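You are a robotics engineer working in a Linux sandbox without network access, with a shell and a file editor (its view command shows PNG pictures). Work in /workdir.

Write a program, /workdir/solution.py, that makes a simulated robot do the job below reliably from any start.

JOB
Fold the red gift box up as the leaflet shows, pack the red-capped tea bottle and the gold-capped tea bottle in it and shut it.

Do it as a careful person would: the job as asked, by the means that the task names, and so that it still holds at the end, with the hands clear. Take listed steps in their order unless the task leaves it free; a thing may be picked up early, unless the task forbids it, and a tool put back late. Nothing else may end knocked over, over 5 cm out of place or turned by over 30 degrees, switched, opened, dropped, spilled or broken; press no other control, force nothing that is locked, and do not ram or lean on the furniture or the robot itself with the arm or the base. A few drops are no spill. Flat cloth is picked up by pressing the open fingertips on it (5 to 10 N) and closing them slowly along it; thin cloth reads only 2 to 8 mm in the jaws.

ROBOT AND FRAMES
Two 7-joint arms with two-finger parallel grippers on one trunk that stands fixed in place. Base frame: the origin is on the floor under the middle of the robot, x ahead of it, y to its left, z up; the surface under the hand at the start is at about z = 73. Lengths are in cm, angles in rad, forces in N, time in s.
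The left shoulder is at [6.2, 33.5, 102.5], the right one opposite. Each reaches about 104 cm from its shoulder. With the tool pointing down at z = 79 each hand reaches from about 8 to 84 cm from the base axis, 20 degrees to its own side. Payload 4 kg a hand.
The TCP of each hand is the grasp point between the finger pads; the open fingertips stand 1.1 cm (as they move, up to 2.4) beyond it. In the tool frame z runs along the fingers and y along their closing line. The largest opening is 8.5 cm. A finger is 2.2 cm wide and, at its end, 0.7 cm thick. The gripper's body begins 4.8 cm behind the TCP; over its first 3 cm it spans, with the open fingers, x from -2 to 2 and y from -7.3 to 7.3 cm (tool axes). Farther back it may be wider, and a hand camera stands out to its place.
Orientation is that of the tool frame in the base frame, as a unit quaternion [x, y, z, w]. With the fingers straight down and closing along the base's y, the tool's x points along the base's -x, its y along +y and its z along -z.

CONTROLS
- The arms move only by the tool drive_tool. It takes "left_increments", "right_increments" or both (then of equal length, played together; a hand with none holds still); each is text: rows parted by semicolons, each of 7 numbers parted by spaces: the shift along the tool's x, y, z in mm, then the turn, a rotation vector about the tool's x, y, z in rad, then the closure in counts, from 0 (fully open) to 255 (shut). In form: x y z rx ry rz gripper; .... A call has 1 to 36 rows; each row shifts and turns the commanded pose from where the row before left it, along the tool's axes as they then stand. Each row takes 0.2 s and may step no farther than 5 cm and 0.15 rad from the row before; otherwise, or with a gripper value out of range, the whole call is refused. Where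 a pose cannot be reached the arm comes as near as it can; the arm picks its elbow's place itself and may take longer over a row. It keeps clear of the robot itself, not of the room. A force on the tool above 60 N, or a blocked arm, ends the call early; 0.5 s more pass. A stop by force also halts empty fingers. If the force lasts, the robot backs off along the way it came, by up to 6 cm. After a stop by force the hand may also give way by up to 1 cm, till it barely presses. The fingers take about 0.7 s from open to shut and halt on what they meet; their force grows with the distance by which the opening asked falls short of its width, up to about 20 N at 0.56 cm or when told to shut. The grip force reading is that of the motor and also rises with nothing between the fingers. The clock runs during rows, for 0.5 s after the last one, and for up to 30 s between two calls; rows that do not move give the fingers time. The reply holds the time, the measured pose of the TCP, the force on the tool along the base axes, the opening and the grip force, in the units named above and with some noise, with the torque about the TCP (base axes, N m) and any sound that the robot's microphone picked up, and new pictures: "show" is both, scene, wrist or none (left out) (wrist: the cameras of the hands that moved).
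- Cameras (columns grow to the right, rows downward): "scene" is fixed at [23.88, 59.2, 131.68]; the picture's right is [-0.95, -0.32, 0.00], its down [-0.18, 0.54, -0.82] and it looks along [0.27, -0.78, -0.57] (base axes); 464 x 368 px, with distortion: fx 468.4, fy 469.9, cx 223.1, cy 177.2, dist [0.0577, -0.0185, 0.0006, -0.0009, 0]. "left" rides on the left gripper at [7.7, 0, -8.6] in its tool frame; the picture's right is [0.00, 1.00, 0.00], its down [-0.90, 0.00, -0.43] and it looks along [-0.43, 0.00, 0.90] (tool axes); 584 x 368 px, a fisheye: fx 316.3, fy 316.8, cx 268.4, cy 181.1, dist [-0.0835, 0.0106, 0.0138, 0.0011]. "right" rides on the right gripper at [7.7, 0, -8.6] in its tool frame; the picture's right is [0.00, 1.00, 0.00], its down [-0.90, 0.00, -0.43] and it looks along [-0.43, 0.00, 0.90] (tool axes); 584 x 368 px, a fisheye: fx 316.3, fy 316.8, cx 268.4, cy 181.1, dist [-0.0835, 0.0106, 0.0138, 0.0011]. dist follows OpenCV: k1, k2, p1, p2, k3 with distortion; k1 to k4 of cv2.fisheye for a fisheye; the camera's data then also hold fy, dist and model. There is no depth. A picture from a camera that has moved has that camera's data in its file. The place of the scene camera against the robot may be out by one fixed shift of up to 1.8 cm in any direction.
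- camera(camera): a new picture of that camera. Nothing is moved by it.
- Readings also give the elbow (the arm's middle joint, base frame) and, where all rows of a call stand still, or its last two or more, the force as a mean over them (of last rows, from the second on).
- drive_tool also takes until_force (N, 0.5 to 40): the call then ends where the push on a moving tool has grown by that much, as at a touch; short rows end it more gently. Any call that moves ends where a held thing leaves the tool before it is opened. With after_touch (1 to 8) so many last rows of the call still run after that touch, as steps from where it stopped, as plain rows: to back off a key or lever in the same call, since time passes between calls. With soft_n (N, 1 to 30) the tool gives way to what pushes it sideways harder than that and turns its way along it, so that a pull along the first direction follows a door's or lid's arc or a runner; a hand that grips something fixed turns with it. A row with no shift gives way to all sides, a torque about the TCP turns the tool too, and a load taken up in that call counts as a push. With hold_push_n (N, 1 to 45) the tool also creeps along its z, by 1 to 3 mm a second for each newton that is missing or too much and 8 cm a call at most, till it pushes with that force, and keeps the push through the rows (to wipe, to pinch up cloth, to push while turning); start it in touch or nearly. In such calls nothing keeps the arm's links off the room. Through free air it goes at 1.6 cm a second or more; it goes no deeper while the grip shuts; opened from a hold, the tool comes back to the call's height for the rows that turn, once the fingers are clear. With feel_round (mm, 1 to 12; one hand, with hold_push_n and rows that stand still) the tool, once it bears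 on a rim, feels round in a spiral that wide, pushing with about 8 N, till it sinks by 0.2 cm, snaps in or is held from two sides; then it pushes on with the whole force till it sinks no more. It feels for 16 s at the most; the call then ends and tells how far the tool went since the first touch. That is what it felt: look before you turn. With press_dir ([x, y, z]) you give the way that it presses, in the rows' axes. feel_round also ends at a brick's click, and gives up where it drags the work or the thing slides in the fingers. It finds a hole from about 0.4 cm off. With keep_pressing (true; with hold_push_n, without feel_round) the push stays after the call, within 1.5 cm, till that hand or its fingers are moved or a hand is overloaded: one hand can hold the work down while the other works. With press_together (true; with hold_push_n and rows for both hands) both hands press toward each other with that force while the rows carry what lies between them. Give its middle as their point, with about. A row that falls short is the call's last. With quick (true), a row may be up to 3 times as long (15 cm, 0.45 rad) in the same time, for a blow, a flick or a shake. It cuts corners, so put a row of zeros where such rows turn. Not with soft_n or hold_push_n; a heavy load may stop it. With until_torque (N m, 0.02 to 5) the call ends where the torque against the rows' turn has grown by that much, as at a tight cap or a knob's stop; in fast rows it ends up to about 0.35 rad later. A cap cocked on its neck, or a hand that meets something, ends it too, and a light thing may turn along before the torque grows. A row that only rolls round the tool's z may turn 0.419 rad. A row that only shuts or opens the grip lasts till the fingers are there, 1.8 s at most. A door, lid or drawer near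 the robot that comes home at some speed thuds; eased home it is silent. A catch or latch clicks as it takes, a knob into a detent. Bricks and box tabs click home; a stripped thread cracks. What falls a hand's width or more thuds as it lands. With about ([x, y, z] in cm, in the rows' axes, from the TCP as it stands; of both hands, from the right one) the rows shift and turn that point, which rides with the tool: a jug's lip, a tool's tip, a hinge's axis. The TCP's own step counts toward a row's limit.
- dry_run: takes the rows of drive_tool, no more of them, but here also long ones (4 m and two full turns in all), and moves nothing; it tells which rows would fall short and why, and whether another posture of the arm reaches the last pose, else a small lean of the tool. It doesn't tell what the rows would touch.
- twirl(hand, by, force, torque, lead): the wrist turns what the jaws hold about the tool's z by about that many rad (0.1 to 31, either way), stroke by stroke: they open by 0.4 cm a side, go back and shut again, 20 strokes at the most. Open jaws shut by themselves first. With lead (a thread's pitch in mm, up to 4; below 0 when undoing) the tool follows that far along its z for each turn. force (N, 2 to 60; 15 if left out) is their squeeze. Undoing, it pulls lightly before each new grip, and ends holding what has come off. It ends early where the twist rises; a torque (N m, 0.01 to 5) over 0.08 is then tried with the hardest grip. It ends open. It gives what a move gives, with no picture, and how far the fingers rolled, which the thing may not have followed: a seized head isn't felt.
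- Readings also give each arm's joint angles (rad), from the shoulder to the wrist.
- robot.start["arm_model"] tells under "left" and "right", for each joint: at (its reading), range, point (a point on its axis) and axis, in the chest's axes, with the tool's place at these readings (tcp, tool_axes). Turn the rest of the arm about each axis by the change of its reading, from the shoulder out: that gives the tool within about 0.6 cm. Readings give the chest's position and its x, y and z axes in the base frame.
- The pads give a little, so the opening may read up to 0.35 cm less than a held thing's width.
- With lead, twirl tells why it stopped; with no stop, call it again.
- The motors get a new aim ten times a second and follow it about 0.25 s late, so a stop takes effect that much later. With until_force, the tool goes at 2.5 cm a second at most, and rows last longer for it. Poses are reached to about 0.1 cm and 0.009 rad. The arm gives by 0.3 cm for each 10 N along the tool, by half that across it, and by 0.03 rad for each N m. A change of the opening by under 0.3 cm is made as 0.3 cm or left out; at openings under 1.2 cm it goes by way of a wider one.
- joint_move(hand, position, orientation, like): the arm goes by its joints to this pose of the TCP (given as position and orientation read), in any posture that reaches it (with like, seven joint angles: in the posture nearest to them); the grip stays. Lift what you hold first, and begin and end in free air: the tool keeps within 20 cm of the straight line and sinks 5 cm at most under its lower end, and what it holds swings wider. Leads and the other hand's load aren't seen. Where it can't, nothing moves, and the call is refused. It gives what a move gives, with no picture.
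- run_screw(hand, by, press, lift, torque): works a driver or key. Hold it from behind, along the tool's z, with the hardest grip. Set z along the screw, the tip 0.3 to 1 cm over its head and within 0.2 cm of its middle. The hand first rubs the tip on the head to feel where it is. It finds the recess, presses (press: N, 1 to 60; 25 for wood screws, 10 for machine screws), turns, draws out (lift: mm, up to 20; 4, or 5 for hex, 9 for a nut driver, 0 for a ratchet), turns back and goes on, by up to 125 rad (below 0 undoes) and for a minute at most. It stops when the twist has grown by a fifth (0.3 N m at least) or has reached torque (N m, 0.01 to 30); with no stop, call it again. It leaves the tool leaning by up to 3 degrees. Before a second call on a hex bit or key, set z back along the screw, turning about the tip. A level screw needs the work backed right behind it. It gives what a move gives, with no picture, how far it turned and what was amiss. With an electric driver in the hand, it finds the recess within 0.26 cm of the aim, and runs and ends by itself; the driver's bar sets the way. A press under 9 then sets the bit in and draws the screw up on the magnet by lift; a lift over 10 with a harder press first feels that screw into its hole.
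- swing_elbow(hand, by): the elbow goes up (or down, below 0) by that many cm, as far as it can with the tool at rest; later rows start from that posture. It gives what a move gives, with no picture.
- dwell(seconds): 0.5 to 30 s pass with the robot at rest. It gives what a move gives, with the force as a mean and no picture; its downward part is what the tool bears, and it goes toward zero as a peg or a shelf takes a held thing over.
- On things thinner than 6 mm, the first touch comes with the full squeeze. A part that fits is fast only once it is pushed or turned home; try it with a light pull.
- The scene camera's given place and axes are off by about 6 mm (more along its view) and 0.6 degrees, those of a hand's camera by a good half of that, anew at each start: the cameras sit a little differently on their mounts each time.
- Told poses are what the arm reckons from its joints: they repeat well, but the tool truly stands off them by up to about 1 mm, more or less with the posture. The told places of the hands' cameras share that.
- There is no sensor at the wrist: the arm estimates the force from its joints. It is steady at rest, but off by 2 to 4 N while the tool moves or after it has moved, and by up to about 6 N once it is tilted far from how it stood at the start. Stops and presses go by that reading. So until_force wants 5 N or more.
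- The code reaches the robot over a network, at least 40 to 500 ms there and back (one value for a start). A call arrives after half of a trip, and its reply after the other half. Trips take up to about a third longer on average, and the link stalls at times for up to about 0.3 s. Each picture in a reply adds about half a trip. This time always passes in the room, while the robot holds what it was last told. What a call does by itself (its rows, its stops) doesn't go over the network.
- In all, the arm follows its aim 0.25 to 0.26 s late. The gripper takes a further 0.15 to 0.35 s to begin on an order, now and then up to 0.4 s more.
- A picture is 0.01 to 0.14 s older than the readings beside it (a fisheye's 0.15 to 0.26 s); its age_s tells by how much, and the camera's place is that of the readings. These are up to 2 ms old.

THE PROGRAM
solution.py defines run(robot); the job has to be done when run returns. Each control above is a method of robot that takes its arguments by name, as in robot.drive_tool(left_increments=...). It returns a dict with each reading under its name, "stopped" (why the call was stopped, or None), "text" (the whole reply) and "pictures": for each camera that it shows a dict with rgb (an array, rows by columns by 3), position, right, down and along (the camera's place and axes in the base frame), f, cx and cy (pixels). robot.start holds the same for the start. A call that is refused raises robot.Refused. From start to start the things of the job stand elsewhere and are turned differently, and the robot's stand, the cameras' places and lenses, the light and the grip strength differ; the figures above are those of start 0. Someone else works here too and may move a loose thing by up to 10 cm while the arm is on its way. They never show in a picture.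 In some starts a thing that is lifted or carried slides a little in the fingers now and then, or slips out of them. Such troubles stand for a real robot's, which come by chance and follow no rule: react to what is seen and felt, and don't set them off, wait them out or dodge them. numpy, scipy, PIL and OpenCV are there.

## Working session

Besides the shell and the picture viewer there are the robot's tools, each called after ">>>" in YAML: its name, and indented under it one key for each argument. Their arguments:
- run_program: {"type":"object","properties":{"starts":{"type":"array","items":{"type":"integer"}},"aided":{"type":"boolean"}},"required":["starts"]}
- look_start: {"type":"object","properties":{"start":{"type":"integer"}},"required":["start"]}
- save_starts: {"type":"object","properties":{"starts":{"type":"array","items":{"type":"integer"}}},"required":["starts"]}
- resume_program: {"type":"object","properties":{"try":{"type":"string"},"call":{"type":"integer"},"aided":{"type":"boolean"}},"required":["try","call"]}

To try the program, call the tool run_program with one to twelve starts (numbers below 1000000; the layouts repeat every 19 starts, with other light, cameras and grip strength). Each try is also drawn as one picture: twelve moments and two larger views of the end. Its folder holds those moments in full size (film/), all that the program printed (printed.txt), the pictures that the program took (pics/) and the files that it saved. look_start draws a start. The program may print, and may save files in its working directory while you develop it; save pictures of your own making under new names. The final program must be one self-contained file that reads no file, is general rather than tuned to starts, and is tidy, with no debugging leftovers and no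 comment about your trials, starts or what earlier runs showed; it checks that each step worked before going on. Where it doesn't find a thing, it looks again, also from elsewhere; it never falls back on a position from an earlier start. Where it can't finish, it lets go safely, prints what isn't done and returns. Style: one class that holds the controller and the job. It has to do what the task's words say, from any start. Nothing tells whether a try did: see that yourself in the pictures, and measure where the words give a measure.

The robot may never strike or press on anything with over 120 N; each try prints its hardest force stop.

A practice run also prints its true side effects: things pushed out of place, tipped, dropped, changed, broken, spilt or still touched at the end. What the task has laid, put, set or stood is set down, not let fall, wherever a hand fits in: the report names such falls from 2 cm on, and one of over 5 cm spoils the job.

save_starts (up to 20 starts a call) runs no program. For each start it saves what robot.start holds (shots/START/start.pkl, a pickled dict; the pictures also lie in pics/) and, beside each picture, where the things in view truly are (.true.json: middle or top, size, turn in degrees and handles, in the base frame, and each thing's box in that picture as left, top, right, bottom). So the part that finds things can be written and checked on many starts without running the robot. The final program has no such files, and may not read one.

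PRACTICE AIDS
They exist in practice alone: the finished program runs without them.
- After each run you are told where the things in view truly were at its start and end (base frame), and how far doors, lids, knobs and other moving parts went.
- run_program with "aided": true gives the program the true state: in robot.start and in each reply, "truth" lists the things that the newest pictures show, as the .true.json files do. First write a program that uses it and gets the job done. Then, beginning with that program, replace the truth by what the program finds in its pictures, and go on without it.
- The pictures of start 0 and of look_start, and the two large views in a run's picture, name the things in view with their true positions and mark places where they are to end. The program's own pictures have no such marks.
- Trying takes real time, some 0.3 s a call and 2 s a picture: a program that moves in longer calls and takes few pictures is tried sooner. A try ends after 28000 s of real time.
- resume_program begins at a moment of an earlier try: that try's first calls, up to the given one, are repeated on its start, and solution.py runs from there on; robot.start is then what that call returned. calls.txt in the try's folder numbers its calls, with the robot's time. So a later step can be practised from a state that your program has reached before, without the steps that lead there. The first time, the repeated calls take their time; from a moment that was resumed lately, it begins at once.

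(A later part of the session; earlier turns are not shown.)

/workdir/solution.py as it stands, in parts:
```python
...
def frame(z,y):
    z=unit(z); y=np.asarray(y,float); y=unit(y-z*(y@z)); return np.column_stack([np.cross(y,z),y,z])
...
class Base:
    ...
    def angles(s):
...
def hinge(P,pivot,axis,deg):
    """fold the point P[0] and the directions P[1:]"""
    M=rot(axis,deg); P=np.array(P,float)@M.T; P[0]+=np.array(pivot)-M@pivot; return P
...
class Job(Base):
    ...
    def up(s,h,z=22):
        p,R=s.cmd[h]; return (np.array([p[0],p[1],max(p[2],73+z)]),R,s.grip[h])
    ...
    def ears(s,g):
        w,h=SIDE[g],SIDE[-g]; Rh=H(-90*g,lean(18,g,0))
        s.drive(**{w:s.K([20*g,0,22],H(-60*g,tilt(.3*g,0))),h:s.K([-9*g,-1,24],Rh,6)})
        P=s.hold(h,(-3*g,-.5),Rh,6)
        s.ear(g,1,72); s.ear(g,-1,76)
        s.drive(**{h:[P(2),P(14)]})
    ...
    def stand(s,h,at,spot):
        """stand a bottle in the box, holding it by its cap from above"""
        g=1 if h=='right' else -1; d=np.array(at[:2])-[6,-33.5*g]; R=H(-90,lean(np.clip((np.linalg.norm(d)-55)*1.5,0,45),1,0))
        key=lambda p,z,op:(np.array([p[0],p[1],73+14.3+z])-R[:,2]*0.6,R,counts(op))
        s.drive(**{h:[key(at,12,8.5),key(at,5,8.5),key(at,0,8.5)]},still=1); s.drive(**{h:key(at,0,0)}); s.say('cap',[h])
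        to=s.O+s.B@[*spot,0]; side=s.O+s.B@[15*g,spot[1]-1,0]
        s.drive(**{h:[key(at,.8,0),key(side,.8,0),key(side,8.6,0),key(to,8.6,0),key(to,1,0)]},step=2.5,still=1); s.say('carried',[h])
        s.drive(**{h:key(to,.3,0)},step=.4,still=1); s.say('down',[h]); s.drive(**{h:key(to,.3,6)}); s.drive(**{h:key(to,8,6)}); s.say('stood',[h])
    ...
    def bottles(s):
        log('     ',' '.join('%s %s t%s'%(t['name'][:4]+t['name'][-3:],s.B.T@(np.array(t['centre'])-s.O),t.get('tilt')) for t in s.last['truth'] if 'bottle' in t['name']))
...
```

```bash
mkdir -p /workdir/src && cd /workdir/src && cat > a_head.py <<'E'
"""Fold the red gift box, pack the two tea bottles in it and shut it.

Lengths are in cm and angles in degrees. Work on the box is planned in the box frame: its origin lies on the table
under the middle of the box's bottom, u runs to the right along the front wall, v towards the lid and z up.
A key is a goal for one hand: (place of the TCP, rotation of the tool, closure), in the base frame.
"""
import re

import cv2
import numpy as np
from scipy.optimize import least_squares
from scipy.spatial.transform import Rotation

X, Y, Z = np.eye(3)
SIDE = {'left': -1, 'right': 1}                 # each hand works the end of the box that has its name
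OTHER = {'left': 'right', 'right': 'left'}
TABLE = 73.
PLATFORM = 17.5                                 # the card has to stay ahead of the robot's platform
SHOULDER = np.array([6.2, 33.5])
POSTURE = [-.2, .4, -.4, 1.5, .15, 1.3, -.5]    # elbow up, wrist not flipped
CAMERA = np.array([7.7, 0, -8.6])               # in the tool frame
OPEN = 8.5
BOARD = .28
MID = BOARD / 2
CAP_HEIGHT, CAP_WIDTH, BOTTLE_HEIGHT, BOTTLE_RADIUS = 14.2, 4., 15., 2.85


def unit(vector):
    return np.asarray(vector, float) / np.linalg.norm(vector)


def rot(axis, angle):
    return Rotation.from_rotvec(unit(axis) * np.radians(angle)).as_matrix()


def wrap(angle):
    return (angle + 180) % 360 - 180


def lean(angle, u, v):
    """Direction of fingers that lean from straight down by the angle, their tips towards (u, v)."""
    return unit([u, v, 0]) * np.sin(np.radians(angle)) - Z * np.cos(np.radians(angle))


def tilt(u, v):
    """Direction of the fingers of a hand that stands off by (u, v) for each cm of its height."""
    return unit([-u, -v, -1])


def aim(heading, fingers=-Z):
    """Rotation of the tool: its camera side turned from +v by the heading, then leaned onto the fingers' direction."""
    upright = rot(Z, heading) @ np.column_stack([Y, X, -Z])
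    axis = np.cross(-Z, fingers)
    if np.linalg.norm(axis) < 1e-9:
        return upright
    return rot(axis, np.degrees(np.arccos(-unit(fingers)[2]))) @ upright


def between(hand, start, end, share):
    """The key part of the way from one to another. The wrist rolls the way that avoids its stop."""
    middle = 30 * SIDE[hand] - 90
    headings = []
    for _, turn, _ in (start, end):
        x = aim(0, turn[:, 2]).T @ turn[:, 0]
        headings.append(middle + wrap(np.degrees(np.arctan2(-x[1], x[0])) - middle))
    weights = np.array([1 - share, share])
    return weights @ [start[0], end[0]], aim(weights @ headings, weights @ [start[1][:, 2], end[1][:, 2]]), end[2]


def closure(opening):
    return int(np.clip(round(255 * (1 - opening / OPEN)), 0, 255))


def overhang(opening):
    """How far the fingertips stand beyond the TCP."""
    return np.sqrt(5.75 ** 2 - (opening / 2 - .56) ** 2) - 3.3


def depth(turn, direction, opening=0):
    """How far the corners of the fingertips reach beyond their middle in a direction."""
    corners = np.array([[1.1, opening / 2 + .72, 0], [.7, opening / 2 + 1.3, -.55]])
    along = turn.T @ direction
    return max(corners @ [abs(along[0]), abs(along[1]), along[2]])


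def raised(key, height):
    return key[0] + height * Z, key[1], key[2]


def gripping(key, opening=0):
    return key[0], key[1], closure(opening)


def viewpoint(eye, target, heading=-90):
    """The key that puts the hand's camera at the eye and the target where the fingers don't hide it."""
    turn = aim(heading, unit(np.subtract(target, eye))) @ rot(Y, 14.4)
    return eye - turn @ CAMERA, turn, closure(0)


def make_panels():
    """The flat blank, as name: (parent, point on the hinge, hinge axis, outline)."""
    def whole(half):
        return half + [(-u, v) for u, v in half[::-1]]

    panels = {
        'bottom': (None, (0, 0), X, whole([(9.62, -6.7), (9.62, 6.7)])),
        'front wall': ('bottom', (0, -6.7), -X, whole([(9.3, -13.35), (9.3, -6.7)])),
        'back wall': ('bottom', (0, 6.7), X, whole([(9.3, 6.7), (9.3, 13.4)])),
        'lid': ('back wall', (0, 13.4), X, whole([(8.5, 13.4), (8.5, 26.45)])),
        'tuck': ('lid', (0, 26.45), X, whole([(7.95, 26.45), (7.95, 31.2), (7.5, 32.1), (6.6, 32.5)]))}
    ear = [(9.3, 7.05), (15.2, 7.1), (15.5, 7.4), (15.5, 11.6), (13.3, 13), (9.3, 13.2)]
    for end, side in SIDE.items():
        for name, parent, outline in (
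                ('outer wall', 'bottom', [(9.62, -6.75), (16.33, -6.75), (16.33, 6.75), (9.62, 6.75)]),
                ('wall top', end + ' outer wall', [(16.33, -6.4), (17.02, -6.4), (17.02, 6.4), (16.33, 6.4)]),
                ('inner wall', end + ' wall top', [(17.02, -6.4), (23.55, -6.1), (23.55, 6.1), (17.02, 6.4)]),
                ('back ear', 'back wall', ear),
                ('front ear', 'front wall', [(u, -v) for u, v in ear]),
                ('wing', 'lid', [(8.5, 13.7), (10, 14.1), (12.4, 16.4), (14.1, 19.2), (14.1, 23.8), (8.5, 25.9)])):
            outline = [(side * u, v) for u, v in outline]
            panels[f'{end} {name}'] = (parent, outline[0], -side * Y, outline)
    return {name: (parent, np.array([*pivot, MID]), axis, np.array([(u, v, MID) for u, v in outline]))
            for name, (parent, pivot, axis, outline) in panels.items()}


PANELS = make_panels()


def swing(pivot, axis, angle, point, normal=-Z):
    """A point and a normal, turned about a hinge."""
    turn = rot(axis, angle)
    return pivot + turn @ np.subtract(point, pivot), turn @ normal


def folded(panel, angles, point, normal=-Z):
    """Where a point of the flat blank and its normal go when the panel, its parent and so on turn by the angles."""
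    for angle in angles:
        panel, pivot, axis, _ = PANELS[panel]
        point, normal = swing(pivot, axis, angle, point, normal)
    return point, normal


E
cat > b_arm.py <<'E'
class GiftBoxPacker:
    """Moves the arms, finds the things and does the job. A step that goes wrong raises RuntimeError."""

    def __init__(self, robot):
        self.robot = robot
        self.readings = robot.start
        self.goal = {hand: (*self.pose(hand), closure(robot.start[hand + '_opening'])) for hand in SIDE}
        self.carrying = False
        self.clicks = 0
        self.place = np.array([48., 0., -90.])              # x, y and yaw of the box frame
        self.folds = dict.fromkeys(PANELS, 0.)
        self.mounts = {hand: np.zeros(6) for hand in SIDE}  # shift and turn of each camera on its mount
        self.bottles = {}
        self.free = None
        self.far = None

    # ------------------------------------------------------------------ the arms

    def pose(self, hand):
        turn = Rotation.from_quat(self.readings[hand + '_orientation']).as_matrix()
        return np.array(self.readings[hand + '_position'], float), turn

    def opening(self, hand):
        return self.readings[hand + '_opening']

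    def force(self, hand):
        return np.array(self.readings[hand + '_contact_force'], float)

    def to_base(self, points, place=None):
        x, y, yaw = self.place if place is None else place
        return np.asarray(points, float) @ rot(Z, yaw).T + [x, y, TABLE]

    def key(self, tip, turn, opening=0, offset=(0, 0, 0), place=None):
        """The key that puts the middle of the fingertips, or a point that far off it, at a spot in the box frame."""
        turn = rot(Z, (self.place if place is None else place)[2]) @ turn
        return self.to_base(tip, place) - turn @ (offset + overhang(opening) * Z), turn, closure(opening)

    def against(self, point, normal, turn, press=0.):
        """The key that sets the shut fingertips against a face."""
        return self.key(point + normal * (depth(turn, -normal) - press), turn)

    def move(self, hand, *keys, **options):
        self.drive({hand: keys}, **options)

    def drive(self, paths, step=4., turn=.14, still=0, **options):
        """Lead hands through their keys together, in rows of at most `step` cm and `turn` rad, then `still` rows."""
        rows = {hand: [self.goal[hand]] for hand in paths}
        for i in range(max(map(len, paths.values()))):
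            legs = {hand: (rows[hand][-1], keys[min(i, len(keys) - 1)]) for hand, keys in paths.items()}
            count = 1
            for hand, (start, end) in legs.items():
                turns = Rotation.from_matrix([between(hand, start, end, share)[1] for share in np.linspace(0, 1, 9)])
                sweep = 8 * (turns[:-1].inv() * turns[1:]).magnitude().max()
                count = max(count, int(np.ceil(max(np.linalg.norm(end[0] - start[0]) / step, sweep / turn) - 1e-6)))
            for hand, (start, end) in legs.items():
                rows[hand] += [between(hand, start, end, j / count) for j in range(1, count + 1)]
        self.play({hand: keys[1:] + keys[-1:] * still for hand, keys in rows.items()}, **options)

    def play(self, rows, show='none', exact=True, **options):
        """Send rows of keys as increments. Only a stop that was asked for ends them without an error."""
        remaining = max(map(len, rows.values()))
        increments = {}
        for hand, keys in rows.items():
            lines = []
            for key in keys[:36]:
                position, turn, _ = self.goal[hand]
                row = [*turn.T @ (key[0] - position) * 10, *Rotation.from_matrix(turn.T @ key[1]).as_rotvec()]
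                lines.append(' '.join(f'{value:.5f}' for value in row) + f' {key[2]}')
                self.goal[hand] = key
            increments[hand + '_increments'] = '; '.join(lines)
        try:
            self.readings = self.robot.drive_tool(show=show if remaining <= 36 else 'none', **increments, **options)
        except self.robot.Refused as refusal:
            self.resync()
            raise RuntimeError(f'a move was refused ({refusal})') from refusal
        stop, text = self.readings['stopped'] or '', self.readings['text']
        self.clicks += ' '.join(re.findall(r'heard:.*', text)).count('click')
        if exact and 'out of reach' in text:
            raise RuntimeError('a pose was out of reach')
        if stop:
            self.resync()
        if 'left the tool' in stop and not self.carrying:       # card that springs off a finger counts as that, too
            done = int(re.search(r'stopped in row (\d+)', text).group(1)) - 1
            self.drive({hand: keys[done:] for hand, keys in rows.items()}, show=show, exact=exact, **options)
        elif stop and 'as was asked' not in stop:
            raise RuntimeError(stop)
        elif not stop and remaining > 36:
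            self.play({hand: keys[36:] for hand, keys in rows.items()}, show, exact, **options)

    def resync(self):
        """After a stop, the robot counts increments from where the hands are."""
        self.goal = {hand: (*self.pose(hand), key[2]) for hand, key in self.goal.items()}

    def wait(self, seconds):
        self.readings = self.robot.dwell(seconds=seconds)

    def rest(self, keys):
        """Bring hands to keys high over the table, their arms in the usual posture."""
        self.drive({hand: [raised(self.goal[hand], max(0, TABLE + 24 - self.goal[hand][0][2])), key]
                    for hand, key in keys.items()}, exact=False)
        for hand, (position, turn, grip) in keys.items():
            for shift in (0 * X, 5 * X, 6 * Z, 8 * (X + Z)):
                try:
                    self.readings = self.robot.joint_move(
                        hand=hand, position=list(position + shift), like=POSTURE,
                        orientation=list(Rotation.from_matrix(turn).as_quat()))
                except self.robot.Refused:
                    continue
                self.goal[hand] = (position + shift, turn, grip)
                if self.readings['stopped']:
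                    self.resync()
                break

    def withdraw(self):
        """Let go of the card and take both hands up from the work."""
        for hand in SIDE:
            key = self.goal[hand]
            if key[0][2] < TABLE + 24:
                if .1 < self.opening(hand) < 3:
                    key = gripping(key, 3.5)
                back = (key[0] - 3 * key[1][:, 2] + 3 * Z, key[1], key[2])
                try:
                    self.move(hand, key, key, key, back, raised(back, max(0, TABLE + 24 - back[0][2])), step=1.5,
                              exact=False)
                except RuntimeError as trouble:
                    print(f'The {hand} hand could not withdraw fully: {trouble}.')

E
cat > d_fold.py <<'E'
    # ------------------------------------------------------------------ creasing the blank

    def hold(self, hand, spot, turn, opening):
        """Press the card onto the table with the fingertips; returns the keys that lift the hand off again."""
        down = self.key([*spot, BOARD + depth(turn, -Z, opening)], turn, opening)
        self.move(hand, raised(down, 12), raised(down, 1.5), still=1)
        self.move(hand, raised(down, -1.6), step=.6, still=1)
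        return raised(down, 2), raised(down, 14)

    def prise(self, hand, pivot, axis, edge, turn, top=55, preload=1.3):
        """Raise a flat flap by pushing on its free edge with the shut fingers and carrying it along its arc."""
        inward = np.cross(axis, Z)

        def at(angle, push, height=0.):
            return self.key(swing(pivot, axis, angle, [*edge, 0])[0] + inward * (push - 1.1) + Z * height, turn)

        first = np.degrees(.4 / ((pivot - [*edge, 0]) @ inward))
        self.move(hand, at(0, -1.3, 8), at(0, -1.3, 1), still=1)
        self.move(hand, at(0, -1.2, .3), at(0, -1, -.15), at(0, preload - .3, -.12), step=.5, still=2)
        self.move(hand, at(first, preload - .3), step=.3, still=2)      # a small lift first takes the edge off the table
        self.move(hand, at(first, -1), step=1, still=1)
        self.move(hand, at(0, -1, -.15), at(0, preload, -.12), step=.5, still=2)
        self.move(hand, *[at(angle, preload) for angle in np.linspace(0, top, 13)[1:]], step=.4, still=1)

    def crease(self, hand, panel, edge, turn, top, preload=1.3, follow=0):
        """Prise a flap up and hold it folded over to the top angle, so that it springs back to about upright."""
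        _, pivot, axis, _ = PANELS[panel]
        inward = np.cross(axis, Z)
        self.prise(hand, pivot, axis, edge, turn, preload=preload)

        def at(angle):
            leaning = rot(axis, -follow * np.clip((angle - 85) / 50, 0, 1)) @ turn
            return self.against(*folded(panel, [angle], [*edge, 0] + 1.4 * inward), leaning, .2)

        self.move(hand, *map(at, np.linspace(85, top, 7)), step=.7)
        self.wait(6)
        clear = self.key([*edge, 6] + inward, turn)
        self.move(hand, *map(at, np.linspace(top, 80, 5)[1:]), clear, raised(clear, 8), step=2)

    def front_hand(self):
        """The hand on the side where the front wall lies."""
        return 'right' if np.cos(np.radians(self.place[2])) > 0 else 'left'

    def fold_front_wall(self):
        hand = self.front_hand()
        side, holding = SIDE[hand], aim(0, lean(25, 0, -1))
        self.approach({OTHER[hand]: [self.key([0, 1.5, 20], holding, OPEN)],
                       hand: [self.key([11 * side, -16, 22], aim(0))]})
        off = self.hold(OTHER[hand], (0, 1.5), holding, OPEN)
        self.crease(hand, 'front wall', (5 * side, -13.35), aim(0), 136)
        self.move(hand, self.key([11 * side, -13, 20], aim(0)))
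        self.move(OTHER[hand], *off)

    def slide_box(self, hand, target):
        """Pinch the raised front wall and slide the box to a place, clear of the platform and the leaflet's stand."""
        side, start = SIDE[hand], self.place.copy()
        way = np.array([*(target - start)[:2], wrap(target[2] - start[2])])
        heading = min((90, -90), key=lambda heading: max(abs(wrap(yaw + 90 + heading - 35 * side))
                                                         for yaw in (start[2], target[2])))

        def at(height, opening, place):
            point = folded('front wall', [82], (5 * side, -6.7 - height, MID))[0]
            return self.key(point, aim(heading, lean(8, 0, 1)), opening, place=place)

        places = [start + share * way for share in np.linspace(0, 1, 13)[1:]]
        corners = np.vstack([folded_outline for folded_outline in self.outlines(self.folds).values()])
        for place in places[:-1]:
            ahead = corners @ rot(Z, place[2])[0]
            place[0] = max(min(place[0], self.far - 3 - ahead.max()), PLATFORM - ahead.min())
        self.approach({hand: [at(16, 4, start)]})
        self.move(hand, at(8, 4, start), at(3, 4, start), still=1)
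        self.move(hand, at(3, 0, start))
        if not .05 < self.opening(hand) < 1:
            raise RuntimeError('the front wall is not between the fingers')
        self.move(hand, *[at(3, 0, place) for place in places], step=1.5, turn=.06, still=1)
        self.place = places[-1]
        self.move(hand, at(3, 4, self.place))
        self.move(hand, at(16, 4, self.place))

    def crease_tuck(self):
        holding = aim(0, lean(30, 0, 1))
        self.approach({'left': [self.key([-12, 30, 14], aim(0))], 'right': [self.key([8, 8, 20], holding, OPEN)]})
        off = self.hold('right', (2.5, 18.3), holding, OPEN)
        self.crease('left', 'tuck', (-4, 32.5), aim(0), 175, follow=20)
        self.drive({'left': [self.key([-16, 26, 18], aim(0))], 'right': off})

    def crease_wing(self, hand):
        side = SIDE[hand]
        turn, holding = aim(-90 * side), aim(-90 * side, lean(25, side, 0))
        self.approach({hand: [self.key([17 * side, 21.5, 16], turn)],
                       OTHER[hand]: [self.key([-9 * side, 18, 16], holding, 7)]})
        off = self.hold(OTHER[hand], (-2 * side, 18.3), holding, 7)
        self.crease(hand, hand + ' wing', (14.1 * side, 21.5), turn, 158, preload=1.1, follow=20)
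        self.move(OTHER[hand], *off)

    def fold_back_wall(self):
        """Lift the lid by its tuck until the back wall's crease gives, then push both over from behind."""
        holding, u = aim(0, lean(45, -1, 0)), -2

        def pinch(angle, opening, back=2.6):
            turn = rot(X, 8 + .72 * angle)
            tip = folded('back wall', [angle], (u, 26.45, MID))[0] + back * turn[:, 2]
            return self.key(tip, turn @ aim(90), opening)

        def edge(angle):
            return self.key(folded('back wall', [angle], (u, 26.6, 0))[0] + [0, .8, -3], aim(0))

        def face(angle, radius):
            return self.against(*folded('back wall', [angle], (u, 6.7 + radius, 0)), aim(0))

        self.approach({'left': [pinch(0, 4, 14)], 'right': [self.key([18, -1, 18], holding)]})
        self.move('left', pinch(0, 4, 8), pinch(0, 4), still=1)
        self.move('left', pinch(0, 0))
        if not .05 < self.opening('left') < 1:
            raise RuntimeError('the tuck is not between the fingers')
        off = self.hold('right', (14, 0), holding, 0)
        self.move('left', *[pinch(angle, 0) for angle in (5, 10, 15, 20, 25, 32, 39, 46, 53, 60)], step=1.5, still=1)
        self.wait(3)
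        self.move('left', *[pinch(angle, 0) for angle in (45, 35, 28)], step=2, still=1)
        self.move('left', pinch(28, 4))
        self.move('left', pinch(28, 4, 12))
        self.move('left', *[self.key([u, v, z], aim(0)) for v, z in ((24, 22), (28, 18), (28, 2))])
        over = [face(105, 17), face(120, 15), face(130, 12), face(136, 9)]
        self.move('left', *map(edge, (15, 22, 30, 42, 55, 70, 85)), *over, step=1.5)
        self.wait(6)
        self.move('left', *over[2::-1], face(90, 17), edge(70), edge(62), step=2.5)
        self.drive({'left': [self.key([-22, 18, 24], aim(0))], 'right': [off[0], self.key([22, -1, 18], holding)]})

    def fold_ears(self, hand):
        side = SIDE[hand]
        holding = aim(-90 * side, lean(18, side, 0))
        self.approach({hand: [self.key([20 * side, 0, 22], aim(-60 * side, tilt(.3 * side, 0)))],
                       OTHER[hand]: [self.key([-9 * side, -1, 24], holding, 6)]})
        off = self.hold(OTHER[hand], (-3 * side, -.5), holding, 6)
        for wall, end in (('back', 1), ('front', -1)):
            def at(angle, gap=0., height=0.):
                point, normal = folded(f'{hand} {wall} ear', [angle, self.folds[wall + ' wall'] + 1],
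                                       (14.1 * side, 9 * end, 0))
                heading, u, v = (np.interp(angle, [0, 90, 155], values)
                                 for values in ((0, 80, 90 + 10 * end), (.35, .65, .85), (.22, .05, -.22)))
                return self.against(point + height * Z, normal, aim(-side * heading, tilt(side * u, end * v)), .1 - gap)

            if self.folds[f'{hand} {wall} ear'] < 72:
                self.move(hand, at(0, 5, 10), at(0, 4), at(0, 2), still=1)
                self.move(hand, *map(at, [*np.linspace(0, 90, 7), *np.linspace(90, 153, 6)[1:]]), step=.8)
                self.wait(6)
                self.move(hand, *map(at, (136, 119, 102, 85)), at(80, 2), at(80, 4, 9), step=2)
        self.move(OTHER[hand], *off)

    def raise_inner_wall(self, hand):
        side = SIDE[hand]
        turn, holding = aim(-90 * side), aim(90 * side, lean(3, side, 0))
        pivot, axis = np.array([16.6 * side, 0, MID]), -side * Y

        def at(angle):
            leaning = aim(-90 * side, lean(np.interp(angle, [40, 60, 90, 110], [0, 15, 35, 42]), -side, 0))
            return self.against(*swing(pivot, axis, angle, (22.1 * side, 0, 0)), leaning, .2)

        self.approach({hand: [self.key([27 * side, 0, 16], turn)],
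                       OTHER[hand]: [self.key([-2 * side, -6, 24], aim(0), 7),
                                     self.key([10 * side, -2, 16], holding, 7)]})
        off = self.hold(OTHER[hand], (11.9 * side, 0), holding, 7)
        self.prise(hand, pivot, axis, (23.55 * side, 0), turn, top=40)
        self.move(hand, *map(at, (60, 75, 90, 100, 112)), step=.7)
        self.wait(5)
        self.move(hand, at(90), at(60), self.key([26 * side, 0, 5], turn), self.key([28 * side, 0, 16], turn), step=2)
        self.move(OTHER[hand], *off, self.key([0, -6, 24], aim(0), 6))

    def raise_outer_wall(self, hand):
        """Crease the inner wall right over, so that it stays square, and prise the outer wall up by its far edge."""
        side, panel = SIDE[hand], hand + ' outer wall'
        turn, holding = aim(-90 * side), aim(-90 * side, lean(18, side, 0))

        def over(angle):
            pivot = np.array([16.6 * side, 0, MID + .35 * angle / 180])
            return self.against(*swing(pivot, -side * Y, angle, (21.8 * side, 0, 0)),
                                aim(-90 * side, lean(15, -side, 0)), .2)

        def edge(angle, push):
            return self.key(folded(panel, [angle], (16.85 * side, 0, 0))[0] + side * (1.1 - push) * X, turn)

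        def face(angle):
            return self.key(folded(panel, [angle], (16.2 * side, 0, 0))[0] + side * .6 * X, turn)

        self.approach({hand: [self.key([28 * side, 0, 16], turn)],
                       OTHER[hand]: [self.key([-9 * side, -2, 24], holding, 6)]})
        off = self.hold(OTHER[hand], (-3.5 * side, 0), holding, 5)
        self.move(hand, self.key([25 * side, 0, 4], turn), over(50), still=1)
        self.move(hand, *map(over, np.linspace(70, 170, 7)), step=.8)
        self.wait(6)
        self.move(hand, *map(over, (150, 125, 100, 85)), self.key([19.5 * side, 0, 3], turn), step=2)
        self.move(hand, edge(0, -1), edge(0, .9), step=.5, still=2)
        self.move(hand, *[edge(angle, 1) for angle in (8, 16, 24, 32, 42)], step=.4, still=1)
        self.move(hand, *map(face, (52, 60, 68, 74)), step=.5)
        self.wait(5)
        self.move(hand, face(60), edge(45, 0), self.key([21 * side, 0, 5], turn), self.key([25 * side, 0, 9], turn),
                  step=1.5)
        self.drive({OTHER[hand]: off, hand: [self.key([20 * side, -6, 20], aim(0))]})

    # ------------------------------------------------------------------ locking the ends

    def brace_walls(self):
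        """Hold the back and front wall upright with the left hand on their ears; returns the keys that take it off."""
        opening, pushing = 6.3, aim(0, tilt(.5, -.25))
        clear = self.key([-18, -2, 20], aim(-90, lean(40, 1, 0)), opening)
        waiting = self.key([6, -14, 16], pushing)

        def at(v, z, roll=10, u=-9.5):
            turn = rot(X, -roll) @ rot(Z, 5) @ aim(-90, lean(78, 1, 0))
            return self.key([u, v, z], turn, opening, (-1.1, -opening / 2, -2))

        def push(angle):
            return self.against(*folded('front wall', [angle], (-6, -12, 0)), pushing, .2)

        self.approach({'left': [clear], 'right': [waiting]})
        self.move('left', at(5, 11, u=-16), at(6, 8, u=-13), at(6, 7.9), still=1)
        self.move('left', at(6, 6.9), at(4.6, 6.6), at(3.25, 6.1), at(3.25, 5.6), step=.3, still=1)
        self.move('right', self.key([0, -14, 14], pushing), push(50), still=1)
        self.move('right', push(70), push(91), step=.5, still=1)
        self.move('left', at(3.25, 5.1, 0), turn=.04, still=2)
        self.move('right', push(60), waiting)
        self.folds.update({'front wall': 90, 'back wall': 90})
        return raised(self.goal['left'], 4.5), clear

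    def fold_lid_back(self):
        """Crease the lid backwards, which takes its wings out of the way of the end walls."""
        def at(angle, gap=0.):
            turn = rot(Z, 22) @ aim(0, lean(np.interp(angle, [0, 95], [58, 15]), 0, 1))
            return self.against(*folded('lid', [-angle, 90], (-1, 19.35, BOARD), Z), turn, .1 - gap)

        self.move('right', self.key([5, -5, 18], rot(Z, 22) @ aim(0, lean(30, 0, 1))), at(0, 6.5), at(0, 1.5), still=1)
        self.move('right', *map(at, np.linspace(0, 95, 10)), step=.8, until_force=18)
        self.wait(6)
        self.move('right', *map(at, np.linspace(95, 30, 5)), at(30, 5), self.key([14, -6, 20], aim(0, lean(20, 0, 1))),
                  step=2)

    def roll_wall(self, hand):
        """Take the outer and inner wall between the fingers and shut them round the ears."""
        side = SIDE[hand]

        def outer_finger(u, z, angle, opening, back):
            turn = rot(X, 38 * back) @ aim(0, lean(angle, -side, 0))
            return self.key([side * u, .5, z], turn, opening, (0, side * opening / 2, 0))

        def raising(wall, radius, angle, back):
            u, _, z = folded('right outer wall', [wall], (9.62 + radius, 0, 0))[0]
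            return outer_finger(u, z, angle, OPEN, back)

        def rolling(bend, radius, z, back):
            top = np.interp(bend, [135, 180], [0, 75])
            point, normal = folded('right inner wall', [bend - top, top, 90], (17.02 + radius, 0, 0))
            span = np.array([9.72 - point[0], (point[2] - z) / np.cos(np.radians(38 * back))])
            return outer_finger(9.72, z, np.degrees(np.arctan2(span[1], span[0])), np.linalg.norm(span), back)

        self.move(hand, outer_finger(26, 16, 30, OPEN, 0), outer_finger(26, 7, 45, OPEN, 0),
                  outer_finger(19, 3.6, 50, OPEN, 0), raising(45, 5.4, 50, 0), still=1)
        self.move(hand, raising(60, 5.2, 50, .15), raising(75, 5, 48, .3), raising(89, 4.6, 45, .5), step=.7, still=1)
        for stage in ((90, 4.8, 4.6, .7), (105, 4.8, 4.3, .8), (120, 4.6, 4, .9), (135, 4.4, 3.8, 1),
                      (150, 4.2, 3.6, 1), (170, 4, 3.2, 1)):
            self.move(hand, rolling(*stage), step=.5, turn=.08, still=2, until_force=30)
        self.latch_wall(hand)

    def latch_wall(self, hand):
        """Pinch the doubled wall lightly and press on its top with the palm till both tabs click into their slots."""
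        turn, u = rot(X, 38) @ aim(0), 9.28 * SIDE[hand]

        def astride(z, opening, step=.3, still=3):
            self.move(hand, self.key([u, .5, z], turn, opening), step=step, still=still)

        astride(3, 0, step=.5)
        astride(1.8, 0)
        self.clicks = 0
        for opening in (.8, .9, .72, .64):
            astride(1.9, 1.8)
            astride(1.8, opening)
            for z in (.8, .1, -.4):
                if self.clicks < 2:
                    astride(z, opening)
            astride(2, opening, step=1, still=1)
            if self.clicks >= 2:
                break
        astride(2.8, 4)
        self.move(hand, self.key([u, -4, 9], turn, 4), self.key([20 * SIDE[hand], -4, 18], aim(0), 4))
        if self.clicks >= 2:
            self.locked.add(hand)

    def lock_right_end(self):
        off = self.brace_walls()
        if self.folds['lid'] > -35:
            self.fold_lid_back()
        self.look('lid', hands=['right'])
        if self.folds['lid'] > -35:
            raise RuntimeError('the lid does not stay back')
        self.roll_wall('right')
        self.move('left', *off)

    def lock_left_end(self):
        down = self.key([9.3, 0, 7], aim(-90, lean(20, -1, 0)))
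        self.approach({'right': [raised(down, 10)]})
        self.move('right', raised(down, 1.5), still=1)
        self.move('right', raised(down, -1), step=.6, still=1)
        self.roll_wall('left')
        self.move('right', raised(down, 2), raised(down, 12))

    def shut_lid(self):
        """The right hand brings the lid over while the left holds the box, then steers the tuck inside the wall."""
        def leaning(angle):
            return aim(0, tilt(np.interp(angle, [-58, 30], [.5, .25]), np.interp(angle, [-58, -10], [-.2, 0])))

        def edge(angle, gap=0., back=0.):
            tip = folded('lid', [angle, 90], (3.5, 26.45, 0))[0] + (.9 + gap) * Y + leaning(angle)[:, 2] * (2.2 - back)
            return self.key(tip, leaning(angle))

        def face(angle, gap=0.):
            return self.against(*folded('lid', [angle, 90], (3.5, 24.7, 0)), leaning(angle), -gap)

        def guide(v, z):
            return self.against(np.array([-4.5, v, z]), unit([0, -1, .2]), aim(90, tilt(-.35, -.55)))

        start = self.folds['lid']
        down = self.key([-10.2, -4.5, 7], aim(90, lean(10, 1, 0)))
        if start < 30:
            self.approach({'right': [edge(start, 2.5, 10)], 'left': [raised(down, 10)]})
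            self.drive({'right': [edge(start, 2)], 'left': [raised(down, 1.5)]}, still=1)
            self.move('left', raised(down, -.6), step=.6, still=1)
            self.move('right', *map(edge, np.linspace(start, 0, 7)), face(15), face(30), face(45), step=1.5, still=1)
            self.move('left', raised(down, 1.5))
        else:
            self.approach({'right': [raised(face(45), 8)]})
            self.move('right', face(45), step=1.5)
        self.move('left', self.key([-13, -8, 12], aim(90, lean(20, 1, .5))), guide(-11, 11))
        self.drive({'right': [face(56)], 'left': [guide(-9, 9.6)]}, step=1, still=1)
        self.move('left', guide(-5.2, 9.6), step=.5, still=1)
        for angle, v, z in ((59, -5.1, 9.4), (62, -5.1, 9.1), (65, -5.2, 8.9), (68, -5.4, 8.8), (71, -5.7, 8.8)):
            self.drive({'right': [face(angle)], 'left': [guide(v, z)]}, step=.4, still=1)
        self.move('left', guide(-9, 9.5), guide(-12, 16), self.key([-22, -10, 26], aim(45)))
        self.move('right', face(76), face(81), face(85), step=.4, still=2, until_force=18)
        if self.readings['stopped']:
            raise RuntimeError('the tuck stands on the front wall')
        self.move('right', face(88), face(90), face(92), face(94), step=.4, still=2, until_force=25)
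        self.wait(5)
        self.move('right', face(90, 2), face(90, 14), step=1)

E
cat > e_bottle.py <<'E'
    # ------------------------------------------------------------------ the bottles

    def pick(self, hand, name):
        """Grip a standing bottle by its cap from above; returns a function that gives keys for carrying it."""
        shoulder = SHOULDER * [1, -SIDE[hand]]
        turn = aim(-90, lean(np.clip(1.5 * (np.linalg.norm(self.bottles[name] - shoulder) - 55), 0, 45), 1, 0))

        def over(spot, height, opening=0):
            return np.array([*spot[:2], TABLE + CAP_HEIGHT + .1 + height]) - .6 * turn[:, 2], turn, closure(opening)

        for _ in range(4):
            expected = self.bottles[name]
            self.move(hand, over(expected, 12, OPEN), still=1, show='wrist')
            self.find_bottle(name, self.views(), expected)
            if np.linalg.norm(self.bottles[name] - expected) < 1.5:
                break
        self.move(hand, over(self.bottles[name], 5, OPEN), over(self.bottles[name], 0, OPEN), still=1)
        self.move(hand, over(self.bottles[name], 0))
        if abs(self.opening(hand) - CAP_WIDTH) > .5:
            self.move(hand, over(self.bottles[name], 0, OPEN))
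            raise RuntimeError(f'the {name} cap is not between the fingers')
        return over

    def carry(self, hand, name, spots, heights, floor=0.):
        """Take a standing bottle through spots, low over what is there, and stand it at the last."""
        over = self.pick(hand, name)
        self.carrying = True
        try:
            self.move(hand, over(self.bottles[name], .8), *map(over, spots, heights), step=2.5, still=1)
            self.move(hand, over(spots[-1], floor), step=.4, still=1)
        finally:
            self.carrying = False
        self.bottles[name] = np.array(spots[-1][:2])
        self.move(hand, over(spots[-1], floor, 6))
        self.move(hand, over(spots[-1], 9, 6))

    def bottle_hand(self, name):
        return 'left' if self.bottles[name][1] > 0 else 'right'

    def park(self, name, spot):
        self.carry(self.bottle_hand(name), name, [spot], [.8])

    def stand_in_box(self, name, spot):
        hand = self.bottle_hand(name)
        beside, inside = self.to_base([15 * SIDE[hand], spot[1] - 1, 0]), self.to_base([*spot, 0])
        self.carry(hand, name, [beside, beside, inside, inside], [.8, 8.6, 8.6, 1], BOARD)

    def lay_down(self, spot, v):
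        """Tip a bottle that stands in the box over by its cap, till it lies along the box at v."""
        def at(angle, opening=CAP_WIDTH, back=0.):
            late = np.clip((angle - 45) / 45, 0, 1)
            cap = [np.interp(angle, [0, 50, 90], [spot[0], -6.2, BOTTLE_HEIGHT / 2 - CAP_HEIGHT]),
                   spot[1] + late * (v - spot[1]),
                   BOARD + np.interp(angle, [0, 10, 80, 90], [0, .4, .4, 0])
                   + CAP_HEIGHT * np.cos(np.radians(angle)) + BOTTLE_RADIUS * np.sin(np.radians(angle))]
            turn = rot(Y, -angle) @ rot(Z, -15 * np.sign(v) * late) @ np.column_stack([Z, Y, -X])
            return gripping(self.key(cap + turn[:, 2] * (1 - back), turn, CAP_WIDTH), opening)

        self.move('right', raised(at(0, 6, 8), 8), at(0, 6, 8), at(0, 6), still=1)
        self.move('right', at(0, 0))
        if abs(self.opening('right') - CAP_WIDTH) > .5:
            self.move('right', at(0, 6), at(0, 6), at(0, 6, 8))
            raise RuntimeError('the cap is not between the fingers')
        self.move('right', *[at(angle, 0) for angle in (*np.arange(7.5, 60, 7.5), *range(60, 80, 5), 80, 85, 90)],
                  step=1.2, turn=.1, still=1)
        self.move('right', at(90, 4.6), still=2)
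        self.move('right', at(90, 4.6, 5), at(90, 4.6, 14), step=2)

E
cat > f_job.py <<'E'
    # ------------------------------------------------------------------ the job

    def attempt(self, what, step, done, *panels):
        """Do a step and look, till it is seen to have worked."""
        for _ in range(4):
            if done():
                return
            try:
                step()
            except RuntimeError as trouble:
                print(f'While trying to {what}: {trouble}.')
                self.withdraw()
            self.look(*panels)
        if not done():
            raise RuntimeError(f'could not {what}')

    def fold(self, what, step, least):
        """Attempt a step that has to leave panels standing at least at these angles."""
        self.attempt(what, step, lambda: all(self.folds[panel] > angle for panel, angle in least.items()), *least)

    def shift(self, hand, x, y):
        target = np.array([x, y, -90.])
        self.attempt('slide the box into place', lambda: self.slide_box(hand(), target),
                     lambda: np.linalg.norm((self.place - target)[:2]) < 2 and abs(wrap(self.place[2] + 90)) < 4)

    def clear_table(self):
        for name in self.bottles:
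            spot = self.parking_spot(name)
            if np.linalg.norm(spot - self.bottles[name]) > 3:
                self.park(name, spot)
        self.look()

    def form_box(self):
        self.fold('fold the front wall up', self.fold_front_wall, {'front wall': 58})
        self.shift(self.front_hand, min(38, self.far - 40), 6)
        self.fold('crease the tuck', self.crease_tuck, {'tuck': 75})
        for hand in SIDE:
            self.fold(f'crease the {hand} wing', lambda: self.crease_wing(hand), {hand + ' wing': 75})
        self.fold('fold the back wall up', self.fold_back_wall, {'back wall': 55})
        self.shift(lambda: 'right', min(50, self.far - 18), 0)
        for hand in ('right', 'left'):
            self.fold(f'fold the {hand} ears in', lambda: self.fold_ears(hand),
                      {hand + ' back ear': 72, hand + ' front ear': 72})
        for hand, lock in (('right', self.lock_right_end), ('left', self.lock_left_end)):
            self.fold(f'raise the {hand} inner wall', lambda: self.raise_inner_wall(hand), {hand + ' inner wall': 40})
            self.fold(f'raise the {hand} outer wall', lambda: self.raise_outer_wall(hand),
                      {hand + ' outer wall': 28, hand + ' inner wall': 75})
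            self.attempt(f'lock the {hand} end', lock, lambda: hand in self.locked)

    def pack(self):
        names = sorted(self.bottles, key=lambda name: self.bottles[name][1])
        for name, spot, v in zip(names, ((5, .5), (5, -3.2)), (3, -2.7)):
            self.stand_in_box(name, spot)
            self.look()
            self.lay_down(spot, v)
            self.look()

    def run(self):
        self.locked = set()
        self.survey()
        self.clear_table()
        self.form_box()
        self.pack()
        self.attempt('shut the lid', self.shut_lid, lambda: self.folds['lid'] > 84, 'lid')


def run(robot):
    GiftBoxPacker(robot).run()
E
cat > c_see.py <<'E'
    # ------------------------------------------------------------------ seeing

    def outlines(self, folds):
        frames, result = {None: (np.eye(3), np.zeros(3))}, {}
        for name, (parent, pivot, axis, outline) in PANELS.items():
            (turn, shift), fold = frames[parent], rot(axis, folds[name])
            frames[name] = turn @ fold, shift + turn @ (pivot - fold @ pivot)
            result[name] = outline @ frames[name][0].T + frames[name][1]
        return result

    def views(self):
        return dict(self.readings['pictures'])

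    def take(self, keys):
        self.drive({hand: [key] for hand, key in keys.items()}, still=1, show='wrist')
        return self.views()

    def lookout(self, hand, heading=-90):
        target = self.to_base([0, 6, 3])
        eye = target + ([-8, 24, 40] if hand == 'left' else [2, -24, 40])
        return viewpoint(eye, target, heading)

    def look(self, *panels, hands=SIDE):
        self.rest({hand: self.lookout(hand) for hand in hands})
        self.locate(self.take({hand: self.goal[hand] for hand in hands}), panels)

    def approach(self, paths):
        self.drive(paths, still=1, show='wrist')
        self.check_unmoved(self.views())

    def survey(self):
        self.look()
        self.locate(self.take({hand: self.lookout(hand) for hand in SIDE}), ())
        self.locate(self.take({hand: self.lookout(hand, 120 * side - 90) for hand, side in SIDE.items()}), ())
        views = self.take({hand: viewpoint(np.array([50, -33 * side, 124]), [58, -38 * side, TABLE])
                           for hand, side in SIDE.items()})
        self.map_table(views)

E
cat > z_dev.py <<'E'


import sys, pickle, traceback
np.set_printoptions(precision=2, suppress=True, linewidth=200)
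SHORT = {'red gift box ': '', 'lid wing': 'wing', ' flap': ''}
ABBR = {'left ': 'L', 'right ': 'R', 'front ': 'f', 'back ': 'b', 'outer wall': 'out', 'inner wall': 'in', 'wall top': 'top'}
EDGES = {(31.9, -11.8): 20, (48.9, 3.2): 26, (46.3, 5.5): 29, (44.4, 3.2): 27.5, (49.6, -1.2): 29, (44.6, -0.3): 29, (38.4, -10.1): 25, (44.2, 6.6): 30.5, (40.4, 4.7): 25.5, (42.7, 0.8): 31, (50.4, 1.8): 33.5, (49.8, -4.0): 35, (41.5, 5.2): 25, (51.6, -1.8): 36, (49.0, 5.0): 27, (49.3, -1.0): 35, (40.5, -5.6): 24.5, (42.8, -6.0): 29, (43.7, 0.8): 29.5}
def log(*a):
    with open('log.txt', 'a') as f: print(*a, file=f)
def abbr(n):
    for a, b in ABBR.items(): n = n.replace(a, b)
    return n
class Tap:
    """logs each call"""
    def __init__(s, robot): s.r = robot; s.start = robot.start; s.Refused = robot.Refused; s.n = 0; s.job = None; s.seen = {}; s.true = {}; s.take(robot.start)
    def take(s, r):
        for t in r.get('truth') or []:
            n = t['name']
            for a, b in SHORT.items(): n = n.replace(a, b)
            s.true[n] = t
    def changes(s):
        out = []
        for n, t in s.true.items():
            if 'now' in t and n in PANELS:
                if abs(t['now'] - s.seen.get(n, 0)) > 1.4: out.append('%s=%.0f' % (abbr(n), t['now'])); s.seen[n] = t['now']
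            elif n == 'red gift box' or n.endswith('tea bottle'):
                x = np.array([*t['centre'], t['yaw'] / 5 if 'box' in n else 0, t['tilt'] / 5])
                if np.abs(x - s.seen.get(n, 0)).max() > .15:
                    out.append('%s@%.1f,%.1f,%s%s' % ('' if 'box' in n else n[:3], *t['centre'][:2], '%.0f' % t['yaw'] if 'box' in n else '%.1f' % t['centre'][2], ' t%.0f' % t['tilt'] if t['tilt'] > .5 else '')); s.seen[n] = x
        return ' '.join(sorted(out))
    def call(s, name, **kw):
        where = [f for f in traceback.extract_stack()[:-2] if f.name not in ('play', 'drive', 'move', '<lambda>', 'astride', 'wait')][-1]
        try: r = getattr(s.r, name)(**kw)
        except s.r.Refused as e: log('   ! refused', name, e); raise
        s.n += 1; s.take(r); j = s.job; B = rot(Z, j.place[2]); parts = []
        for h in SIDE:
            if h + '_increments' in kw or kw.get('hand') == h:
                R = Rotation.from_quat(r[h + '_orientation']).as_matrix(); o = r[h + '_opening']
                tip = B.T @ (np.array(r[h + '_position']) + R[:, 2] * overhang(o) - j.to_base([0, 0, 0])); q = np.array(r[h + '_joint angles'])
                lim = np.array([3.05, 2.2, 3.05, 2.53, 3.05, 2.04, 3.05]) - np.abs(q)
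                parts.append('%s(%.1f %.1f %.1f) F(%.0f %.0f %.0f)%s%s%s' % (h[0].upper(), *tip, *B.T @ r[h + '_contact_force'], ' o%.2f' % o if .1 < o < 8.3 else '', ' J%d=%.2f' % (lim.argmin() + 1, q[lim.argmin()]) if lim.min() < .2 else '', ' elb%.0f' % r[h + '_elbow'][2] if r[h + '_elbow'][2] < 100 else ''))
        log('[%d %.0fs] %s:%d' % (s.n, r['clock'], where.name, where.lineno), *parts, '|', s.changes())
        for l in r['text'].split('\n'):
            if l.strip() and not l.startswith(('left_', 'right_', 'clock', 'chest', 'left joints allow', 'right joints allow', 'stops so far', 'hardest press')): log('   !', l[:250])
        return r
    def drive_tool(s, **kw): return s.call('drive_tool', **kw)
    def joint_move(s, **kw): return s.call('joint_move', **kw)
    def dwell(s, **kw): return s.call('dwell', **kw)
    def camera(s, **kw): return s.call('camera', **kw)
    def swing_elbow(s, **kw): return s.call('swing_elbow', **kw)
class Dev(GiftBoxPacker):
    def __init__(s, robot):
        super().__init__(Tap(robot)); s.robot.job = s; s.records = []; s.locked = set()
    def record(s, kind, **kw):
        s.records.append(dict(kind=kind, n=s.robot.n, hands=list(s.readings['pictures']), true=dict(s.robot.true), place=s.place.copy(), folds=dict(s.folds), **kw))
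        with open('records.pkl', 'wb') as f: pickle.dump(s.records, f)
    def truth(s):
        T = s.robot.true; b = T['red gift box']
        return np.array([*b['centre'][:2], b['yaw']], float), {n: T[n]['now'] if n in T and 'now' in T[n] else s.folds[n] for n in PANELS}
    def locate(s, views, panels):
        s.record('look', panels=panels); s.place, s.folds = s.truth()
    def check_unmoved(s, views):
        s.record('hover')
        if np.linalg.norm((s.truth()[0] - s.place)[:2]) > 1: raise RuntimeError('the box has moved')
    def map_table(s, views):
        s.record('table'); b = s.truth()[0]
        s.far = 49 + EDGES[min(EDGES, key=lambda p: np.linalg.norm(p - b[:2]))]
        for n in ('red', 'gold'): s.find_bottle(n, views, None)
    def find_bottle(s, name, views, near):
        s.record('bottle', name=name); s.bottles[name] = np.array(s.robot.true[name + '-capped tea bottle']['centre'][:2])
    def parking_spot(s, name): return np.array([63., 45 * np.sign(s.bottles[name][1])])
def run(robot):
    job = Dev(robot)
    try: job.run()
    except RuntimeError as e: log('FAILED', e); print('FAILED', e)
    log('END', job.robot.changes())
E
cat > ../dev/mk.sh <<'E'
#!/bin/bash
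cd /workdir; cat src/[a-f]_*.py "$@" > solution.py; python3 -m py_compile solution.py && wc -l solution.py
E
cd ..; dev/mk.sh src/z_dev.py; python3 -m pyflakes solution.py 2>&1 | head
```

```text
862 solution.py
python3.13: No module named pyflakes
```

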